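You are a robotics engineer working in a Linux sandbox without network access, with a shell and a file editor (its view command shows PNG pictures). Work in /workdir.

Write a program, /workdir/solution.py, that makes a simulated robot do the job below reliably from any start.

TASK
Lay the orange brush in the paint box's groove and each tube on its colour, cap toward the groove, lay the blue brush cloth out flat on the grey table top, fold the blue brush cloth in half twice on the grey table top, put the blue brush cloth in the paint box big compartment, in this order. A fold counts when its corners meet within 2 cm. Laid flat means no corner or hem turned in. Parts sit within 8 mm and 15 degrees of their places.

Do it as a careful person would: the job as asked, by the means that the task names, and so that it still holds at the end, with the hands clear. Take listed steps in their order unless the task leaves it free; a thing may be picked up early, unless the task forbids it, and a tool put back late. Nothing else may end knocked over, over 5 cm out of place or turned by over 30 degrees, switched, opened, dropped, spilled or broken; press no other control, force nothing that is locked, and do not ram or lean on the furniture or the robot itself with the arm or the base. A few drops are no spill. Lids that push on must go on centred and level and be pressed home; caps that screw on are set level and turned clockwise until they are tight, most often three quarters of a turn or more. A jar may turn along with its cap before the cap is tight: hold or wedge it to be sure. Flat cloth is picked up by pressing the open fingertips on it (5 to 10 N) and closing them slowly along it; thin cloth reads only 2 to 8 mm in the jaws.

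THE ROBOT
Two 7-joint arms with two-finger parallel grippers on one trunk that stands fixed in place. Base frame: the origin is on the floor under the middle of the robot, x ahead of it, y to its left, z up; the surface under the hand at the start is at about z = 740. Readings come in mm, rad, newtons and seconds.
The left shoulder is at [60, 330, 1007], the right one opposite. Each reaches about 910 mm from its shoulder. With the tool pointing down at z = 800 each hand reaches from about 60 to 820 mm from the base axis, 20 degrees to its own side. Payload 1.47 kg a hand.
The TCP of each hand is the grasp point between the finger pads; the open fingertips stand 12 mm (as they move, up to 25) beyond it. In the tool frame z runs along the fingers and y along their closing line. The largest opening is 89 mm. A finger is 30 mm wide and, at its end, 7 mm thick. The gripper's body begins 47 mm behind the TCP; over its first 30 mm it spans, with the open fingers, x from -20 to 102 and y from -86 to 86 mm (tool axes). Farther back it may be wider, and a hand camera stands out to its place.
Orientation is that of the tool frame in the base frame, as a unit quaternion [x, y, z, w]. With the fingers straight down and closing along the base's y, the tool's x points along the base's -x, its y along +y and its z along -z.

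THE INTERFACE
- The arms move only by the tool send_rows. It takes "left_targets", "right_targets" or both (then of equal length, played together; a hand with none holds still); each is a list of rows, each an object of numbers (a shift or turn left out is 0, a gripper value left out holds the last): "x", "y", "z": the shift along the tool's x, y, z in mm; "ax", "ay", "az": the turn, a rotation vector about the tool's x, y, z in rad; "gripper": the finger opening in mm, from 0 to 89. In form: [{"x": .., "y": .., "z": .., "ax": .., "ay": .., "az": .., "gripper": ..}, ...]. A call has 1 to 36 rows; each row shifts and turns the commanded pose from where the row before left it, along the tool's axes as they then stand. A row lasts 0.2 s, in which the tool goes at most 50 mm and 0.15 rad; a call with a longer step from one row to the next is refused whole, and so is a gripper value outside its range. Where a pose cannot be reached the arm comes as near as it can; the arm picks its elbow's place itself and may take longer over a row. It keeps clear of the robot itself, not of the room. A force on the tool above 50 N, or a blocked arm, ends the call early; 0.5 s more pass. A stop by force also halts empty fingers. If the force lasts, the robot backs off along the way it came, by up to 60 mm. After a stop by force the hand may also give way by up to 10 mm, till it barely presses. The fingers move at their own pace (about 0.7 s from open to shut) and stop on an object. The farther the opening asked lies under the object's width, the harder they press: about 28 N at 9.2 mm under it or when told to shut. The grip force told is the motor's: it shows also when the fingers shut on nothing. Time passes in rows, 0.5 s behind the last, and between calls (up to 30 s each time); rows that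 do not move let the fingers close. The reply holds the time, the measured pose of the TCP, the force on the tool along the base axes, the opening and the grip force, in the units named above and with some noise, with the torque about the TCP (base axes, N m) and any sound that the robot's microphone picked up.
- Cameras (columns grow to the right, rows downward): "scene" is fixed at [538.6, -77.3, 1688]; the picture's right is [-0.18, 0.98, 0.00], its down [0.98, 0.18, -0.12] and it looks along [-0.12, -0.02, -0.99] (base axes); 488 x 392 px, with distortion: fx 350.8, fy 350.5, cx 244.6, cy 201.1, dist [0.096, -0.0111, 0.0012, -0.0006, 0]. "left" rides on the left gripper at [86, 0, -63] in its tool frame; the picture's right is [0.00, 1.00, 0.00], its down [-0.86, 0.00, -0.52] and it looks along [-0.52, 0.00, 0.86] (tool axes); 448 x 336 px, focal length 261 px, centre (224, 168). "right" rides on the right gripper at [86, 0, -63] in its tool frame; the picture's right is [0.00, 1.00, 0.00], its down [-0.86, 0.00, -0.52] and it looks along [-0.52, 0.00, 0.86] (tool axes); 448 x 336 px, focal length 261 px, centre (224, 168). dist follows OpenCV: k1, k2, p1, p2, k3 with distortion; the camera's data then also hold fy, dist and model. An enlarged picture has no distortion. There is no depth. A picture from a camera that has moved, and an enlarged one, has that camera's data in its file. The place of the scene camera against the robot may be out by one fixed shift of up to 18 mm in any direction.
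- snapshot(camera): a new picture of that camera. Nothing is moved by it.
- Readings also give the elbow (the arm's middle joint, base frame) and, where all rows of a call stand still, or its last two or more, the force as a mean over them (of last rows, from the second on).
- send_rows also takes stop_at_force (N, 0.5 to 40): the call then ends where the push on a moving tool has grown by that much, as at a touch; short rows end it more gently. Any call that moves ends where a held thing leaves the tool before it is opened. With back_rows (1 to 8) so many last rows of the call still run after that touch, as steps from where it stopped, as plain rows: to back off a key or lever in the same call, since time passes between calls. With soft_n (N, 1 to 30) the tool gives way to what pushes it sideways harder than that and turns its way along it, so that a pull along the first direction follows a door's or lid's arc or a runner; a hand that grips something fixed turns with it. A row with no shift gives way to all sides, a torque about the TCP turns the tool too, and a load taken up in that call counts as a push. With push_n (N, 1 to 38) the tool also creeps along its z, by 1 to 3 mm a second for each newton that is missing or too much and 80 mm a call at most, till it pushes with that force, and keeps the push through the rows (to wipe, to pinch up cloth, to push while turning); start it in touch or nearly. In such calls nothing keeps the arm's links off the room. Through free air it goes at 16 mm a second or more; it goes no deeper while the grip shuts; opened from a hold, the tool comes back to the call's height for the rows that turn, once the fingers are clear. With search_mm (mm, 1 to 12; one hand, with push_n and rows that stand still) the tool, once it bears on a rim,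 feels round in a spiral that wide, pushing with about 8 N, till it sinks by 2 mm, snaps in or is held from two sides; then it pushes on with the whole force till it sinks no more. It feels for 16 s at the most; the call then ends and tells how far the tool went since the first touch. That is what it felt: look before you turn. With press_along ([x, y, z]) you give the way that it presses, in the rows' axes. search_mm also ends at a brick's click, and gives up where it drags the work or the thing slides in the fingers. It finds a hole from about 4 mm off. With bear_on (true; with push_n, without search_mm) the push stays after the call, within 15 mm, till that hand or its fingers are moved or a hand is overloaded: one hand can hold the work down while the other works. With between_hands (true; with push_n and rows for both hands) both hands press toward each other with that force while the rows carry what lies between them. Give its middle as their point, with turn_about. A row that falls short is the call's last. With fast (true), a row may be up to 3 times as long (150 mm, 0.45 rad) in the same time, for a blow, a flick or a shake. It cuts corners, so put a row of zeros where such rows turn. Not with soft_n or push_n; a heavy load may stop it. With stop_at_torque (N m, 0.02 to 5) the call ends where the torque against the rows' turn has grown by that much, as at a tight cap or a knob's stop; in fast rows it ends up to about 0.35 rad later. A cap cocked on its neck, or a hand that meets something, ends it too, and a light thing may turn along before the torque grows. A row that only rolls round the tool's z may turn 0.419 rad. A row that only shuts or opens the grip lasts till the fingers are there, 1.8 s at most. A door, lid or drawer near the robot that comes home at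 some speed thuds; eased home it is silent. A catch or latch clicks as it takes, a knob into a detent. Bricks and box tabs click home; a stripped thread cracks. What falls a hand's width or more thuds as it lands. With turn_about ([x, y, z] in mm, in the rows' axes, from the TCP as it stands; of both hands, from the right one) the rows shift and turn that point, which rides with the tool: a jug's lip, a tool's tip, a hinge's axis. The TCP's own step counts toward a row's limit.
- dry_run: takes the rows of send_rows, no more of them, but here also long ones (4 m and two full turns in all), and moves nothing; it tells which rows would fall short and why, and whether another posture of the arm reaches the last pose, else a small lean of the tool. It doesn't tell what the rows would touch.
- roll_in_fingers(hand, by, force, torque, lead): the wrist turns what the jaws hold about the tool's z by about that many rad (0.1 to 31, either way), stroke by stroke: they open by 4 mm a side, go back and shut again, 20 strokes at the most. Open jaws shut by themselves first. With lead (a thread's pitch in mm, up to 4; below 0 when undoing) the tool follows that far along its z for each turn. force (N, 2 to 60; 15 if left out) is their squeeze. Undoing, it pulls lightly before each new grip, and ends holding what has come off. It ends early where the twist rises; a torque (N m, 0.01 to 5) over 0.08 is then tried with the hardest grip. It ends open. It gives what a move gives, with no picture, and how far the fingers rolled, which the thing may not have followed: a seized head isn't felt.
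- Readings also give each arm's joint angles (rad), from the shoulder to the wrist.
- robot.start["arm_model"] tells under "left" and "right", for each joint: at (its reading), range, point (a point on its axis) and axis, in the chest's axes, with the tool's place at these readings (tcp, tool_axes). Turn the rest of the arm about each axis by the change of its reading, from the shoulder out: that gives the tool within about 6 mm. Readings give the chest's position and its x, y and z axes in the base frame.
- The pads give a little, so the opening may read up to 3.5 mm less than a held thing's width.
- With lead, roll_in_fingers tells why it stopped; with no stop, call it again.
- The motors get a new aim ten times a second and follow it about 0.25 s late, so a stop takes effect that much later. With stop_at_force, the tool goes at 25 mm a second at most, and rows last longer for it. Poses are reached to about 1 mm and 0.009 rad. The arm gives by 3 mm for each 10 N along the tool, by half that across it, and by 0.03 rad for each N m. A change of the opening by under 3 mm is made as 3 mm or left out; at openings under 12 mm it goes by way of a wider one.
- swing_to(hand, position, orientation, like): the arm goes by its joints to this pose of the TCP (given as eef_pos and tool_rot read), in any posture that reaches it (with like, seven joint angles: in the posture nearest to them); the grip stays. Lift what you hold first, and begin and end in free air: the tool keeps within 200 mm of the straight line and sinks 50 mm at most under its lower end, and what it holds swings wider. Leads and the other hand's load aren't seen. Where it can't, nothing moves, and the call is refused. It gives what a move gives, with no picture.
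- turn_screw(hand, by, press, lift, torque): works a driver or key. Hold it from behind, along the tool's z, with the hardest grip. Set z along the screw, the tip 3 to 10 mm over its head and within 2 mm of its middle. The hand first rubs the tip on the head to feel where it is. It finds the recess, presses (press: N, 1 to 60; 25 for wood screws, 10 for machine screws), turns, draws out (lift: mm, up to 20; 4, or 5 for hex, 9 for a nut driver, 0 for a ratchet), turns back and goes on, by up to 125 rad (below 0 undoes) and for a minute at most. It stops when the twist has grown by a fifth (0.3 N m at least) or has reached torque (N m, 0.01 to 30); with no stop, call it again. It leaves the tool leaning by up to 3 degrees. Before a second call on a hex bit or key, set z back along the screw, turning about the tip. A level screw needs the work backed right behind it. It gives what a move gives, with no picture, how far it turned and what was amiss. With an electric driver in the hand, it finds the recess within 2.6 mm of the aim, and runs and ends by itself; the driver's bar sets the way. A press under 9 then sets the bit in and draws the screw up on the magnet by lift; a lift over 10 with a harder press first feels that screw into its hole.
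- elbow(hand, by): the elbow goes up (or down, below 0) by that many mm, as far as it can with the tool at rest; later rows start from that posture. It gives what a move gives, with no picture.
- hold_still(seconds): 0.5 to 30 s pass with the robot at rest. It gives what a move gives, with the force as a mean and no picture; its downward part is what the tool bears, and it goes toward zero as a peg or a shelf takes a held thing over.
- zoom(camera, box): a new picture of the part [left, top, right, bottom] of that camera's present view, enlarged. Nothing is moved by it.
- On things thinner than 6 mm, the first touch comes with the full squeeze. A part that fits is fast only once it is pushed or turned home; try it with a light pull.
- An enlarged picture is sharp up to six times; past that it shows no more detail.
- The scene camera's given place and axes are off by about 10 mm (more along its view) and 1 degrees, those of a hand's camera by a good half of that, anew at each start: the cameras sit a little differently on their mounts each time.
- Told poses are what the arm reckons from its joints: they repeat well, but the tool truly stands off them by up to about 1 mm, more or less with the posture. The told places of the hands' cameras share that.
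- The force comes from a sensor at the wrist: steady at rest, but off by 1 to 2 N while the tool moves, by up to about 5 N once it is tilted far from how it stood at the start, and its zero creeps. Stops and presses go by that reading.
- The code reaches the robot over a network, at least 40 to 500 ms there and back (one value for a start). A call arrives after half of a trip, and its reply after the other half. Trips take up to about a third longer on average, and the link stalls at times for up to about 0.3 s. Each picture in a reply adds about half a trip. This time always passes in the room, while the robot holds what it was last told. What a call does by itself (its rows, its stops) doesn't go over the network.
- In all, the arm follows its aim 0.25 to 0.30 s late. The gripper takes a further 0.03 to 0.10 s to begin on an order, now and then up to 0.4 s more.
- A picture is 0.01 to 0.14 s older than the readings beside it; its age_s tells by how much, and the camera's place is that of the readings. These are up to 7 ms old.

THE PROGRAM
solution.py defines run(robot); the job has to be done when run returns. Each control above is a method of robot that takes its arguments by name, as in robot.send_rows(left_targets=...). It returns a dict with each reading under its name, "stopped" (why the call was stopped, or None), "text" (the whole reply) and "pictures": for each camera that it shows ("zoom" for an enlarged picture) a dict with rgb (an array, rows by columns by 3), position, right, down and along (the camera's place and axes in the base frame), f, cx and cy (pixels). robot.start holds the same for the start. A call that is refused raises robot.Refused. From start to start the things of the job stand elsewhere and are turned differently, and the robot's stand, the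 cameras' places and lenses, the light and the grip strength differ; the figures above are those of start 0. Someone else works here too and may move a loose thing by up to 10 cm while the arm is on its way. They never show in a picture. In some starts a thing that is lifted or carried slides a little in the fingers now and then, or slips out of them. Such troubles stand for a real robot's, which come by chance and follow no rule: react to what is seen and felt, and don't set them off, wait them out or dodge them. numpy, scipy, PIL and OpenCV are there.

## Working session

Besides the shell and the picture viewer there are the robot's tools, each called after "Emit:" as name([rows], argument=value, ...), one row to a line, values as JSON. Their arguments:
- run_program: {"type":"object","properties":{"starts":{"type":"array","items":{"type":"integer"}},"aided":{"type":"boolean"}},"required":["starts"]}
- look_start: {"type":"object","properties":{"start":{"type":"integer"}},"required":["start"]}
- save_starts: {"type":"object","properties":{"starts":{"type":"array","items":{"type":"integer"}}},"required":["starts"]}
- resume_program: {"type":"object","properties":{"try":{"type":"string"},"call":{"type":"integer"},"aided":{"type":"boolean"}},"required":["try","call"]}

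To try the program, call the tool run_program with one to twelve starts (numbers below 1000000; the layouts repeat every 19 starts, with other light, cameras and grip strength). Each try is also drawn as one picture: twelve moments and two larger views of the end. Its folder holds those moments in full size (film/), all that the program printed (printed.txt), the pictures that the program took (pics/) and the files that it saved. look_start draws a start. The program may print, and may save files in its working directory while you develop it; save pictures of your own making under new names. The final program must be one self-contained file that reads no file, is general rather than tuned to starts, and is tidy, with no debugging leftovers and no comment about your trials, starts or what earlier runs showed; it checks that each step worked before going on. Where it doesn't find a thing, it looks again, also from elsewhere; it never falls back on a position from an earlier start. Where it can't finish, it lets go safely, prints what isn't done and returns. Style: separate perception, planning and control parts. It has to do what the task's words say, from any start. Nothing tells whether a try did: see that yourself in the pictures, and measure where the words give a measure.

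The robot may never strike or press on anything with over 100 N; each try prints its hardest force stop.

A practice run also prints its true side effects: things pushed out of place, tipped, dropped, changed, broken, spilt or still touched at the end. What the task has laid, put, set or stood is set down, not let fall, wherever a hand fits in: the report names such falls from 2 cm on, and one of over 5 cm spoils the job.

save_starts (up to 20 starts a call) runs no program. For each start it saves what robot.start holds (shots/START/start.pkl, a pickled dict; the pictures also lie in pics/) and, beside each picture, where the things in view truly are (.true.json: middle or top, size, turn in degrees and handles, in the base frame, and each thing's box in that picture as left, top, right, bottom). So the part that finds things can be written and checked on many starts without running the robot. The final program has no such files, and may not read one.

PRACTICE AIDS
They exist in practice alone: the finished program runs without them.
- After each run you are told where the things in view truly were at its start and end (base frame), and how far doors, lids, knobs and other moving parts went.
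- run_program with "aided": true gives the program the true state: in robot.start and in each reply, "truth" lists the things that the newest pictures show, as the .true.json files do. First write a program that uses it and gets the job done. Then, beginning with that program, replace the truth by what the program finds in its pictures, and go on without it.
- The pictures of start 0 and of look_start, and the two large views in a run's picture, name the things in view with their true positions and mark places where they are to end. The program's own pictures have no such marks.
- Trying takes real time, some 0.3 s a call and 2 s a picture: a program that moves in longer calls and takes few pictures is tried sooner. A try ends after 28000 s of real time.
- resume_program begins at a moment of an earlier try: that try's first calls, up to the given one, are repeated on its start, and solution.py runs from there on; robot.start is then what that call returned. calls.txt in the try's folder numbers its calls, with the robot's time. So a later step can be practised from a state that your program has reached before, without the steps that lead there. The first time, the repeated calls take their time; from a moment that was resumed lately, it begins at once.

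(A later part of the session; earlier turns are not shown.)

View /workdir/v/a.png

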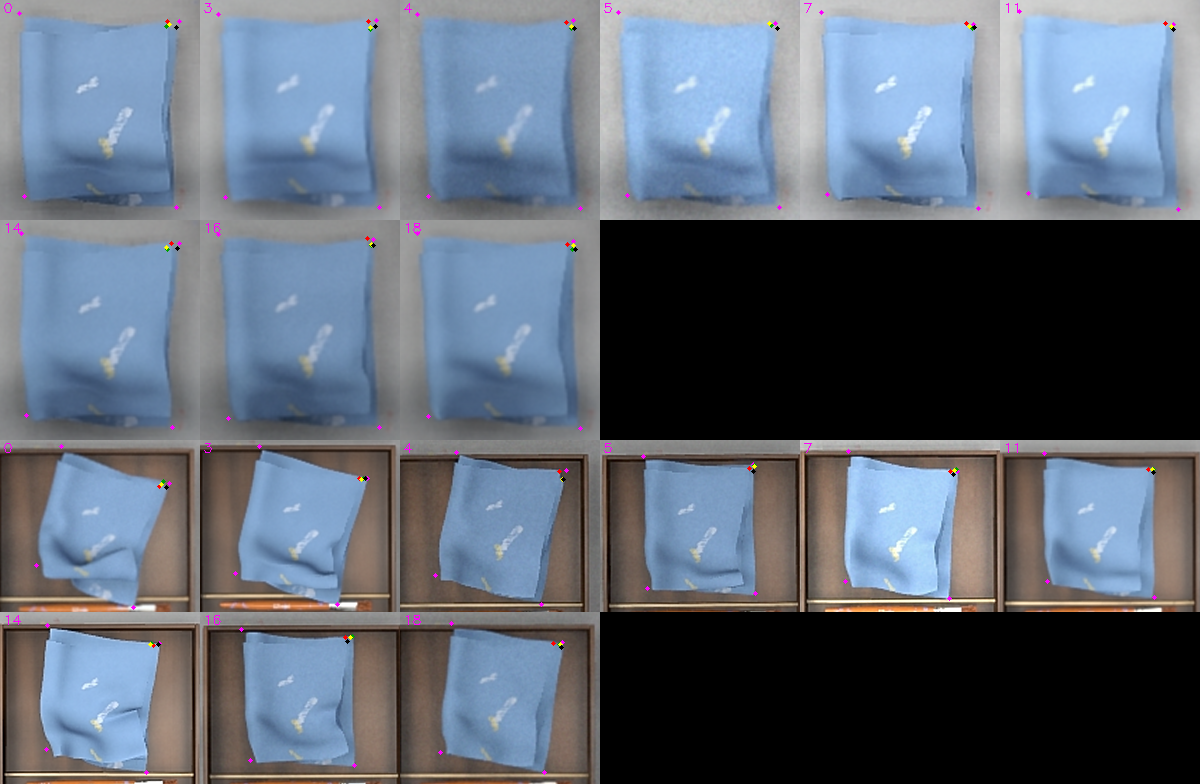

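```bash
cd /workdir && wc -l src/*.py && cat src/a_head.py src/b_view.py src/c_box.py
```

```text
  128 src/a_head.py
  172 src/b_view.py
  136 src/c_box.py
   78 src/d_parts.py
  112 src/e_cloth.py
  383 src/f_plan.py
  214 src/g_control.py
  251 src/h_job.py
 1474 total
"""Pack a paint box: brush and tubes to their places, then the cloth laid flat, folded twice and put in.

The file has five parts: the models of the things, perception, planning, control, and the job that ties them.
Lengths are in mm, angles in rad, and places in the robot's base frame unless a frame is named.
"""
import math
from collections import Counter
from contextlib import suppress
from functools import cached_property
from typing import NamedTuple

import cv2
import numpy as np
from scipy import ndimage, optimize
from scipy.spatial.transform import Rotation

PI = math.pi

# ======================================================================================================================
# Models
# ======================================================================================================================

TABLE_Z = 740.0

# The robot.
HANDS = ("left", "right")
SIDE = {"left": 1, "right": -1}
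SHOULDER = {"left": np.array([60.0, 330.0, 1007.0]), "right": np.array([60.0, -330.0, 1007.0])}
CAMERA_IN_TOOL = np.array([86.0, 0.0, -63.0])
CAMERA_LEAN = math.atan2(0.52, 0.86)
OPEN = 89.0

# The paint box. Its frame has u pointing from the tube slots to the big compartment, and v to the left of that.
BOX_HALF = np.array([178.0, 135.0])
BOX_WALL = 6.0
FLOOR_Z = TABLE_Z + 6.0
RIB_Z = FLOOR_Z + 8.0
RIM_Z = TABLE_Z + 26.0
STRIP_U = (-52.5, -25.5)
GROOVE_U = -39.0
SLOT_U = -113.0
SLOT_V = (np.arange(6) - 2.5) * 43.5
DIVIDER_V = (np.arange(5) - 2.0) * 43.5
LABEL_U = -83.5
LABEL_AREA = 43.0 * 24.0
COMPARTMENT_U = 74.0
COMPARTMENT_HALF = np.array([98.0, 129.0])

# A tube's frame has its first axis toward the cap; the brush's has it toward the bristles.
BRUSH = "brush"
BRIGHT_COLOURS = ("red", "blue", "green", "yellow")
COLOURS = BRIGHT_COLOURS + ("white", "black")
TUBE_HALF = 53.0
TUBE_Z = FLOOR_Z + 8.0
BRUSH_HALF = 103.5
BRUSH_Z = FLOOR_Z + 6.0
CLOTH_SIDES = (363.0, 303.0)


def tube_half_width(s):
    return np.interp(s, (-53, -47, 30, 34, 38, 39, 53), (17.5, 17.5, 12.8, 12.5, 10.0, 9.0, 9.0))


def brush_half_width(s):
    return np.interp(s, (-103.5, -60, 0, 50, 103.5), (2.5, 5.0, 6.5, 5.5, 6.5))


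def unit(v):
    v = np.asarray(v, float)
    return v / (np.linalg.norm(v) + 1e-12)


def heading(angle):
    return np.array([math.cos(angle), math.sin(angle)])


def angle_of(v):
    return math.atan2(v[1], v[0])


def left_of(v):
    return np.array([-v[1], v[0]])


def wrap(angle, period=2 * PI):
    return (angle + period / 2) % period - period / 2


def distance(a, b):
    return float(np.linalg.norm(np.asarray(a) - np.asarray(b)))


def at(xy, z):
    """Points of the plane, lifted to a height."""
    xy = np.asarray(xy, float)[..., :2]
    return np.concatenate([xy, np.broadcast_to(z, xy.shape[:-1])[..., None]], -1)


def grid(first, second):
    return np.stack(np.meshgrid(first, second, indexing="ij"), -1).reshape(-1, 2).astype(float)


class Place:
    """Where a thing lies: its middle and the heading of its first axis."""

    def __init__(self, xy, yaw):
        self.xy = np.array(xy, float)
        self.yaw = float(yaw)

    @property
    def axes(self):
        return np.array([heading(self.yaw), heading(self.yaw + PI / 2)])

    def to_base(self, points):
        out = np.array(points, float)
        out[..., :2] = out[..., :2] @ self.axes + self.xy
        return out

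    def to_own(self, points):
        return (np.asarray(points, float)[..., :2] - self.xy) @ self.axes.T

    def moved(self, along, across, turn=0.0):
        return Place(self.to_base((along, across)), self.yaw + turn)

    def near(self, other, mm, rad, period=2 * PI):
        return distance(self.xy, other.xy) <= mm and abs(wrap(self.yaw - other.yaw, period)) <= rad


# ======================================================================================================================
# Perception
# ======================================================================================================================

# Hue and its tolerance in degrees, and the saturation at which the colour begins to count and counts fully.
HUES = {
    "red": (358, 14, 0.45, 0.6),
    "orange": (22, 12, 0.4, 0.58),
    "yellow": (48, 12, 0.45, 0.6),
    "green": (143, 30, 0.3, 0.5),
    "blue": (229, 18, 0.45, 0.6),
}


def ramp(values, low, high):
    return np.clip((values - low) / (high - low), 0.0, 1.0)


class View:
    """A picture with its camera. The mount is the camera's error in its own axes: a shift and a rotation vector."""

    def __init__(self, camera, pic, mount=np.zeros(6), balance=np.ones(3)):
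        self.camera = camera
        self.pic = pic
        self.rgb = pic["rgb"].astype(np.float32) * np.float32(balance)
        self.layers = {}
        self.set_mount(mount)

    def set_mount(self, mount):
        told = np.array([self.pic["right"], self.pic["down"], self.pic["along"]], float)
        self.position = np.asarray(self.pic["position"], float) + mount[:3] @ told
        self.axes = Rotation.from_rotvec(mount[3:]).as_matrix() @ told

    def project(self, points):
        """Array indices (column, row) of points; those behind or far beside the camera land outside the picture."""
        local = (np.asarray(points, float) - self.position) @ self.axes.T
        depth = np.maximum(local[..., 2], 1e-3)
        x, y = np.clip(local[..., 0] / depth, -2, 2), np.clip(local[..., 1] / depth, -2, 2)
        if "dist" in self.pic:
            k1, k2, p1, p2, k3 = self.pic["dist"]
            r = x * x + y * y
            x, y = x * k + 2 * p1 * x * y + p2 * (r + 2 * x * x), y * k + p1 * (r + 2 * y * y) + 2 * p2 * x * y
        f = self.pic["f"]
        return np.stack([self.pic["cx"] + f * x, self.pic["cy"] + self.pic.get("fy", f) * y], -1) - 0.5

    def sees(self, points):
        """Which points lie in the picture, and not where a hand's open fingers show."""
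        pixels = self.project(points)
        inside = np.all((pixels >= 1) & (pixels <= np.array(self.rgb.shape[1::-1]) - 2), -1)
        if self.camera in HANDS:
            beside = abs(pixels[..., 0] - self.pic["cx"]) / self.pic["f"]
            below = (pixels[..., 1] - self.pic["cy"]) / self.pic["f"]
            inside &= (beside < 0.34) | (below < np.maximum(0.09, beside - 0.55))
        return inside

    @cached_property
    def hsv(self):
        return cv2.split(cv2.cvtColor(cv2.GaussianBlur(self.rgb, (0, 0), 0.6), cv2.COLOR_RGB2HSV))

    def layer(self, name):
        """One number a pixel: a channel, the log of the least one, red less green, or how well it has a colour."""
        if name not in self.layers:
            self.layers[name] = self._make_layer(name).astype(np.float32)
        return self.layers[name]

    def _make_layer(self, name):
        if name in ("R", "G", "B"):
            return self.rgb[..., "RGB".index(name)]
        if name == "pale":
            return np.log(self.rgb.min(2) + 20)
        if name == "warm":
            return (self.rgb[..., 0] - self.rgb[..., 1]) / 100
        if name == "paint":
            return np.max([self.layer(colour) for colour in BRIGHT_COLOURS], 0)
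        hue, saturation, value = self.hsv
        if name == "white":
            return ramp(-saturation, -0.2, -0.1) * ramp(value, 90, 140)
        if name == "black":
            return ramp(-value, -110, -70) * ramp(-(self.rgb[..., 0] - self.rgb[..., 2]), -14, -5) * ramp(-saturation, -0.6, -0.4)
        if name == "cloth":
            return ramp(-abs(hue - 211), -22, -14) * ramp(saturation, 0.06, 0.3) * ramp(-saturation, -0.62, -0.52) * ramp(value, 45, 70)
        middle, tolerance, low, high = HUES[name]
        return ramp(-abs(wrap(hue - middle, 360)), -1.4 * tolerance, -0.7 * tolerance) * ramp(saturation, low, high) * ramp(value, 25, 50)

    def sample(self, name, points):
        pixels = self.project(points)
        return ndimage.map_coordinates(self.layer(name), [pixels[..., 1], pixels[..., 0]], order=1, mode="nearest")


class Chart:
    """A square raster on a level plane, with rows along x and columns along y."""

    def __init__(self, centre, half, z, step):
        self.step = step
        self.origin = np.asarray(centre, float) - half
        steps = np.arange(0, 2 * half + step / 2, step)
        self.points = at(self.origin + grid(steps, steps), z).reshape(len(steps), len(steps), 3)

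    def xy(self, cells):
        return self.origin + np.asarray(cells, float) * self.step


class Pattern:
    """What a thing looks like, as terms (layer, points high in it, points low in it, full contrast) in its frame."""

    def __init__(self, z, terms):
        self.z = z
        self.terms = terms

    def contrasts(self, view, place):
        """Each term's contrast as a share of the full one; NaN for a term that is mostly out of sight."""
        out = []
        for name, high, low, full in self.terms:
            points = place.to_base(np.vstack([high, low]))
            values, shown = (np.split(a, [len(high)]) for a in (view.sample(name, points), view.sees(points)))
            means = [v[s].mean() if s.any() else 0.0 for v, s in zip(values, shown)]
            out.append((means[0] - means[1]) / full if all(3 * s.sum() >= len(s) for s in shown) else np.nan)
        return np.array(out)

    def score(self, view, place):
        return float(np.prod(np.tanh(np.fmax(self.contrasts(view, place), 0.0))))

    def candidates(self, view, centre, half, yaws, step, count=4):
        """The best few places on a raster round the centre, well apart from one another."""
        radius = math.ceil(max(np.linalg.norm(np.vstack(t[1:3])[:, :2], axis=1).max() for t in self.terms) / step) + 1
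        chart = Chart(centre, half + radius * step, self.z, step)
        shown = view.sees(chart.points)
        if not shown.any():
            return []
        maps = {name: view.sample(name, chart.points) for name, *_ in self.terms}
        maps = {name: cv2.GaussianBlur(np.where(shown, m, np.median(m[shown])), (0, 0), 0.7) for name, m in maps.items()}
        inner = np.s_[radius:-radius, radius:-radius]
        scores = np.repeat(shown[inner][None], len(yaws), 0).astype(np.float32)
        for k, yaw in enumerate(yaws):
            for name, high, low, full in self.terms:
                kernel = np.zeros((2 * radius + 1,) * 2, np.float32)
                for points, sign in ((high, 1.0), (low, -1.0)):
                    cells = np.rint(Place((0, 0), yaw).to_base(points[:, :2]) / step).astype(int) + radius
                    np.add.at(kernel, tuple(cells.T), sign / full / max(len(points), 1))
                scores[k] *= np.tanh(np.maximum(cv2.filter2D(maps[name], -1, kernel)[inner], 0.0))
        found = []
        while len(found) < count and scores.max() > 0:
            k, i, j = np.unravel_index(scores.argmax(), scores.shape)
            found.append(Place(chart.points[inner][i, j, :2], yaws[k]))
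            alike = abs(wrap(np.asarray(yaws) - yaws[k])) < 0.5
            scores[alike, max(i - 8, 0):i + 9, max(j - 8, 0):j + 9] = 0
        return found

    def refine(self, view, place, lever=40.0):
        shown = ~np.isnan(self.contrasts(view, place))

        def cost(p):
            return -np.prod(np.fmax(self.contrasts(view, place.moved(p[0], p[1], p[2] / lever))[shown], 0.02))

        simplex = np.vstack([np.zeros(3), 2.0 * np.eye(3)])
        p = optimize.minimize(cost, simplex[0], method="Nelder-Mead", options={"initial_simplex": simplex, "xatol": 0.1, "fatol": 1.0}).x
        return place.moved(p[0], p[1], p[2] / lever)

    def find(self, view, centre, half, yaws, step):
        """Refined candidates with their scores, the best first."""
        places = [self.refine(view, place) for place in self.candidates(view, centre, half, yaws, step)]
        return sorted(((self.score(view, place), place) for place in places), key=lambda found: -found[0])


def turns(step_degrees, middle=0.0, spread=PI):
    return middle + np.arange(-spread, spread - 1e-6, math.radians(step_degrees))


NO_POINTS = np.zeros((0, 3))


# ---- The box ----

def rib_lines():
    """Points on the pale strips and dividers, and the direction across each."""
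    strips = at(grid(STRIP_U, np.linspace(-118, 118, 26)), RIB_Z - 3.0)
    dividers = at(grid(np.arange(-155, -60, 9.0), DIVIDER_V), RIB_Z - 3.0)
    return np.vstack([strips, dividers]), np.array([(1.0, 0, 0)] * len(strips) + [(0, 1.0, 0)] * len(dividers))


def box_pattern():
    def strips(shifts):
        return at(grid(np.add.outer(STRIP_U, shifts).ravel(), np.linspace(-118, 118, 26)), RIB_Z)

    def side(sign, outs):
        return at(grid(np.arange(-170, 41, 15), sign * (BOX_HALF[1] + np.array(outs))), RIM_Z)

    labels = at(grid(LABEL_U + np.linspace(-16, 16, 5), np.add.outer(SLOT_V, (-7, 0, 7)).ravel()), FLOOR_Z + 4)
    bare = at(grid([-150, -135, GROOVE_U], SLOT_V), FLOOR_Z)
    return Pattern(RIB_Z, [("pale", strips([-1, 1]), strips([-8, 8]), 0.2), ("paint", labels, bare, 0.5)]
                   + [("pale", side(sign, (4, 8, 14, 24)), side(sign, (-3, -8)), 0.5) for sign in (1, -1)])


RIBS = rib_lines()
BOX_PATTERN = box_pattern()


def find_box(view, centre, half, yaws):
    """A rough place of the box, or None."""
    found = BOX_PATTERN.find(view, centre, half, yaws, 3.0)
    return found[0][1] if found and found[0][0] > 0.15 else None


def grey_balance(view, box):
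    """Channel gains that make the table top round the box grey."""
    u, v = BOX_HALF
    ring = np.vstack([grid(-u - np.arange(15, 30, 3), np.arange(-v, v, 3)), grid(np.arange(-u, 0, 3), -v - np.arange(15, 70, 3))])
    points = box.to_base(at(ring, TABLE_Z))
    rgb = np.stack([view.sample(channel, points[view.sees(points)]) for channel in "RGB"], 1) + 1.0
    rgb = rgb[(rgb.min(1) > 60) & (rgb.max(1) < 250) & (rgb.max(1) < 1.35 * rgb.min(1))]
    return np.median(rgb[:, [1]] / rgb, 0) if len(rgb) > 50 else np.ones(3)


def see_ribs(view, box, reach):
    """The rib points that are seen from nearly above, within reach of the model: (points, across, their pixels)."""
    points, across = RIBS
    offsets = np.arange(-reach - 4.0, reach + 4.01, 0.25)
    track = box.to_base(points[:, None] + offsets[:, None] * across[:, None])
    profiles = np.exp(view.sample("pale", track))
    ridge = -ndimage.gaussian_filter1d(profiles, 7.0, order=2, mode="nearest")[:, 16:-16] / profiles.mean(1, keepdims=True)
    best, rows = ridge.argmax(1), np.arange(len(points))
    slant = abs(((box.to_own(view.position) - points[:, :2]) * across[:, :2]).sum(1)) / (view.position[2] - RIB_Z)
    good = view.sees(track).all(1) & (slant < 0.42) & (ridge[rows, best] > 0.001) & (best > 0) & (best < ridge.shape[1] - 1)
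    return points[good], across[good], view.project(track[rows, best + 16])[good]


def rib_errors(view, box, seen):
    """How far, in mm across the ribs, the model stands from where they were seen."""
    points, across, pixels = seen
    here = view.project(box.to_base(points))
    step = view.project(box.to_base(points + across)) - here
    normal = (view.project(box.to_base(points + across[:, [1, 0, 2]])) - here)[:, ::-1] * (1, -1)
    return ((pixels - here) * normal).sum(1) / (step * normal).sum(1)


def fit_box(view, box):
    """The box fitted to its ribs from a close guess, or None if they are not there."""
    for reach in (5.0, 2.5):
        seen = see_ribs(view, box, reach)
        if len(seen[0]) < 20:
            return None
        p = optimize.least_squares(lambda p: np.r_[rib_errors(view, box.moved(p[0], p[1], p[2] / 100), seen), 0.05 * p],
                                   np.zeros(3), loss="cauchy", f_scale=0.6).x
        box = box.moved(p[0], p[1], p[2] / 100)
    on_strips, on_dividers = (seen[1][abs(rib_errors(view, box, seen)) < 1.2] > 0).sum(0)[:2]
    return box if on_strips >= 26 and on_dividers >= 12 and np.all(BOX_PATTERN.contrasts(view, box)[2:] > 0.25) else None


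def read_labels(view, box):
    """The slot of each colour, or None if the labels are not plain to see."""
    patch = grid(LABEL_U + np.linspace(-12, 12, 5), np.linspace(-5, 5, 3))
    points = np.array([box.to_base(at(patch + (0, v), FLOOR_Z)) for v in SLOT_V])
    match = np.array([view.sample(colour, points).mean(1) for colour in COLOURS])
    rows, slots = optimize.linear_sum_assignment(-match)
    return dict(zip(COLOURS, slots.tolist())) if np.sort(match[rows, slots])[1] > 0.3 else None


def see_labels(view, box, slots):
    """The middles of the brightly coloured labels that show whole: (points in the box's frame, their pixels)."""
    points, pixels = [], []
    for colour in BRIGHT_COLOURS:
        point = np.array([LABEL_U, SLOT_V[slots[colour]], FLOOR_Z])
        chart = Chart(box.to_base(point)[:2], 65.0, FLOOR_Z, 0.5)
        weight = view.sample(colour, chart.points) * view.sees(chart.points)
        blobs, _ = ndimage.label(ndimage.binary_opening(weight > 0.5, iterations=6))
        for k in range(1, blobs.max() + 1):
            middle = chart.xy(ndimage.center_of_mass(blobs == k))
            area = (blobs == k).sum() * chart.step ** 2 / LABEL_AREA
            whole = view.sees(chart.points[ndimage.binary_dilation(blobs == k, iterations=4)]).all()
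            if whole and 0.7 < area < 1.35 and distance(middle, box.to_base(point)[:2]) < 35:
                points.append(point)
                pixels.append(view.project(at(middle, FLOOR_Z)))
    return np.reshape(points, (-1, 3)), np.reshape(pixels, (-1, 2))


def calibrate(views, guesses, slots):
    """From views of the box and its rough place in each: its true place, each camera's mount, and the worst misfit."""
    cameras = sorted({view.camera for view in views})
    spread = np.tile(np.repeat((4.0, 0.008), 3), len(cameras))
    labels = [see_labels(view, guess, slots) for view, guess in zip(views, guesses)]
    ribs = []

    def unpack(p):
        mounts = dict(zip(cameras, (p[3:] * spread).reshape(-1, 6)))
        for view in views:
            view.set_mount(mounts[view.camera])
        return guesses[0].moved(p[0], p[1], p[2] / 100), mounts

    def label_errors(view, box, seen):
        points = box.to_base(seen[0])
        scale = np.linalg.norm(points - view.position, axis=1, keepdims=True) / view.pic["f"]
        return ((seen[1] - view.project(points)) * scale).ravel()

    def errors(p):
        box = unpack(p)[0]
        return np.concatenate([2.0 * label_errors(view, box, seen) for view, seen in zip(views, labels)]
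                              + [0.6 * rib_errors(view, box, seen) for view, seen in zip(views, ribs)] + [p[3:]])

    p = np.zeros(3 + len(spread))
    for reach in (4.0, 2.5, 2.5):
        p = optimize.least_squares(errors, p, loss="soft_l1", f_scale=1.0).x
        box, mounts = unpack(p)
        ribs = [see_ribs(view, box, reach) for view in views]
    misfit = max(abs(label_errors(view, box, seen)).mean() if len(seen[0]) > 1 else np.inf for view, seen in zip(views, labels))
    return box, mounts, misfit
```

```bash
cd /workdir && cat src/d_parts.py src/e_cloth.py
```

```text
# ---- The brush and the tubes ----

def band(along, across, z):
    """Points on both sides of a part's axis; across and z may be functions of the place along it."""
    along = np.asarray(along, float)
    across, z = (f(along) if callable(f) else np.full(len(along), f, float) for f in (across, z))
    return np.vstack([np.c_[along, across, z], np.c_[along, -across, z]])


def tube_pattern(colour):
    def axis(s):
        return TUBE_Z + 0.13 * s

    def top(s):
        return axis(s) + np.interp(s, (-53, -47, 0, 31, 34, 40, 53), (1, 1, 9, 12.5, 12.5, 9, 9))

    def edge(along, out):
        return band(along, lambda s: tube_half_width(s) + out, axis)

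    def back(along):
        return np.vstack([band(along, lambda s: k * tube_half_width(s), lambda s: top(s) - 3 * k) for k in (0.1, 0.3, 0.5)])

    body, sleeve, cap = np.arange(-47, -2, 4), np.arange(4, 29, 4), np.arange(43, 53, 3)
    white = np.vstack([edge(body, -2.0), back([-49, -46])])
    around = np.vstack([edge(body, 1.7), back([-55.5])])
    if colour == "white":
        terms = [("pale", white, around, 0.6),
                 ("pale", np.vstack([edge(sleeve, -2.5), edge(cap, -2.5)]), np.vstack([edge(sleeve, 4.5), edge(cap, 8.0)]), 0.5),
                 ("white", np.vstack([back(sleeve), back(cap)]), NO_POINTS, 0.6),
                 ("pale", np.vstack([back([32.5]), back([43, 46])]), back([36.5]), 0.1)]
    else:
        terms = [("pale", white, around, 0.6),
                 ("pale", back([-4.5, -1.5]), back([3, 6]), 0.7),
                 (colour, np.vstack([back(sleeve), edge(sleeve, -2.5), back(cap)]), back([-9, -3]), 0.6),
                 ("pale", back([33]), np.vstack([back([29]), back([44])]), 0.4)]
    return Pattern(TUBE_Z + 4, terms)


def brush_pattern():
    def line(along, share, out=0.0):
        return band(along, lambda s: share * brush_half_width(s) + out, BRUSH_Z)

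    handle = np.arange(-98, 46, 4)
    return Pattern(BRUSH_Z, [("warm", line(handle, 0.6), line(handle, 1.0, 2.0), 0.35),
                             ("orange", line(np.arange(-101, -88, 3), 0.2), line([-106, -109, -112], 0.0), 0.4),
                             ("orange", line(np.arange(34, 47, 3), 0.5), line(np.arange(51, 64, 3), 0.4), 0.6),
                             ("orange", line(np.arange(85, 95, 3), 0.5), line(np.arange(67, 80, 3), 0.4), 0.6),
                             ("orange", line(np.arange(92, 102, 3), 0.5), line([106, 109, 112], 0.5), 0.6)])


PATTERNS = {BRUSH: brush_pattern(), **{colour: tube_pattern(colour) for colour in COLOURS}}
PART_SCORE = 0.16


def find_part(view, name, centre, half, others=()):
    """The place of a part within half of the centre, or None. Places that other parts take up are passed over."""
    for score, place in PATTERNS[name].find(view, centre, half, turns(3 if name == BRUSH else 7.5), 2.0):
        if score > PART_SCORE and not any(distance(place.to_base((-28, 0)), other.to_base((-28, 0))) < 15 for other in others):
            return place
    return None


def track_part(view, name, guess):
    """The place of a part that still lies about where it was, or None."""
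    found = PATTERNS[name].find(view, guess.xy, 10.0, turns(2.5, guess.yaw, 0.2), 1.5)
    return found[0][1] if found and found[0][0] > PART_SCORE else None


def confirm_part(view, name, place):
    """From a close view, which may not show the part's ends: its place made finer sideways, or None if it is not there."""
    seen = PATTERNS[name].refine(view, place)
    contrasts = PATTERNS[name].contrasts(view, seen)
    along, across = place.to_own(seen.xy)
    if np.isnan(contrasts).all() or np.nanmin(contrasts) < 0.35 or abs(along) > 8 or abs(across) > 4:
        return None
    return place.moved(0.0, 0.6 * across)


# ---- The cloth ----

NEAR_LEFT, NEAR_RIGHT, FAR_RIGHT, FAR_LEFT = range(4)


class Cloth:
    """The cloth's outline from above. Corners run near left, near right, far right, far left, as the robot sees them."""

    def __init__(self, rim, real, area):
        self.rim = rim[real]
        self.area = area
        self.whole = real.mean() > 0.97
        rough = self._widest_quadrilateral(rim)
        self.corners = np.array([self._sharpen(rough, k) for k in range(4)])
        self.centre = self.corners.mean(0)

    @staticmethod
    def _widest_quadrilateral(rim):
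        hull = cv2.convexHull(rim.astype(np.float32))[:, 0].astype(float)
        corners = np.array([hull[np.linalg.norm(hull - p, axis=1).argmin()] for p in cv2.boxPoints(cv2.minAreaRect(hull.astype(np.float32)))])
        corners = corners[np.argsort([angle_of(c - corners.mean(0)) for c in corners])]
        for k in 2 * list(range(4)):
            corners[k] = hull[(hull @ left_of(corners[k - 1] - corners[(k + 1) % 4])).argmax()]
        sides = np.roll(corners, -1, 0) - corners
        return np.roll(corners, -int(np.argmin([unit(side)[1] for side in sides])), 0)

    def _sharpen(self, rough, k):
        """Where the two hems that lead to a corner would meet."""
        normals, offsets = [], []
        for other in (rough[k - 1], rough[(k + 1) % 4]):
            own = Place(rough[k], angle_of(other - rough[k])).to_own(self.rim)
            points = self.rim[(own[:, 0] > 15) & (own[:, 0] < 85) & (abs(own[:, 1]) < 0.8 * own[:, 0]) & (abs(own[:, 1]) < 35)]
            if len(points) < 25:
                return rough[k]
            line = cv2.fitLine(points.astype(np.float32), cv2.DIST_HUBER, 1.0, 0.01, 0.01).ravel()
            normals.append(left_of(line[:2]))
            offsets.append(normals[-1] @ line[2:])
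        corner = np.linalg.lstsq(normals, offsets, rcond=None)[0]
        return corner if distance(corner, rough[k]) < 40 else rough[k]

    def side(self, k):
        """From corner k to the next one."""
        return self.corners[(k + 1) % 4] - self.corners[k % 4]

    def middle(self, k):
        return self.corners[k] + self.side(k) / 2

    @property
    def lengths(self):
        return np.array([np.linalg.norm(self.side(k)) for k in range(4)])

    @property
    def gaps(self):
        """How far the cloth stays from each corner: much where one is turned in."""
        return np.linalg.norm(self.rim[:, None] - self.corners, axis=2).min(0)

    def inside(self, k, along_next, along_last):
        """The point that far from corner k along its two hems."""
        return self.corners[k] + along_next * unit(self.side(k)) - along_last * unit(self.side(k - 1))

    def still_there(self, view, z=TABLE_Z + 2, slack=7.0):
        """Whether the parts of the outline that another view shows lie where they did."""
        for k in range(4):
            inward = left_of(unit(self.side(k)))
            own = Place(self.corners[k], angle_of(self.side(k))).to_own(self.rim)
            hem = self.rim[(own[:, 0] > 20) & (own[:, 0] < self.lengths[k] - 20) & (abs(own[:, 1]) < 15)]
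            hem = hem[np.linalg.norm(hem - view.position[:2], axis=1) < 1.2 * (view.position[2] - z)]
            inner, outer = at(hem + slack * inward, z), at(hem - slack * inward, z)
            shown = view.sees(inner) & view.sees(outer)
            if shown.sum() > 30 and np.mean(view.sample("cloth", inner[shown]) - view.sample("cloth", outer[shown])) < 0.4:
                return False
        return True


def find_cloth(view, centre, half, z=TABLE_Z + 1):
    """The largest patch of the cloth's colour within half of the centre, or None."""
    chart = Chart(centre, half, z, max(1.0, half / 400))
    shown = view.sees(chart.points)
    mask = ((view.sample("cloth", chart.points) > 0.5) & shown).astype(np.uint8)
    for operation, mm in ((cv2.MORPH_OPEN, 3), (cv2.MORPH_CLOSE, 13)):
        size = 2 * int(mm / 2 / chart.step) + 1
        mask = cv2.morphologyEx(mask, operation, cv2.getStructuringElement(cv2.MORPH_ELLIPSE, (size, size)))
    contours = cv2.findContours(mask, cv2.RETR_EXTERNAL, cv2.CHAIN_APPROX_NONE)[0]
    contour = max(contours, key=cv2.contourArea, default=None)
    area = 0.0 if contour is None else cv2.contourArea(contour) * chart.step ** 2
    if area < 0.1 * np.prod(CLOTH_SIDES):
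        return None
    cells = contour[:, 0, ::-1]
    real = ndimage.binary_erosion(shown, iterations=3)[tuple(cells.T)]
    return Cloth(chart.xy(cells), real, area) if real.any() else None


class Eyes:
    """The cameras, with what has been learnt of their mounts and their colour casts."""

    def __init__(self, robot):
        self.robot = robot
        self.mounts = {camera: np.zeros(6) for camera in HANDS + ("scene",)}
        self.balances = {camera: np.ones(3) for camera in self.mounts}

    def view(self, camera, pic):
        return View(camera, pic, self.mounts[camera], self.balances[camera])

    def look(self, camera):
        return self.view(camera, self.robot.snapshot(camera=camera)["pictures"][camera])

    def balanced(self, view, box):
        """Takes the camera's colour cast from the table round the box, and gives the view without it."""
        self.balances[view.camera] = self.balances[view.camera] * grey_balance(view, box)
        return self.view(view.camera, view.pic)
```

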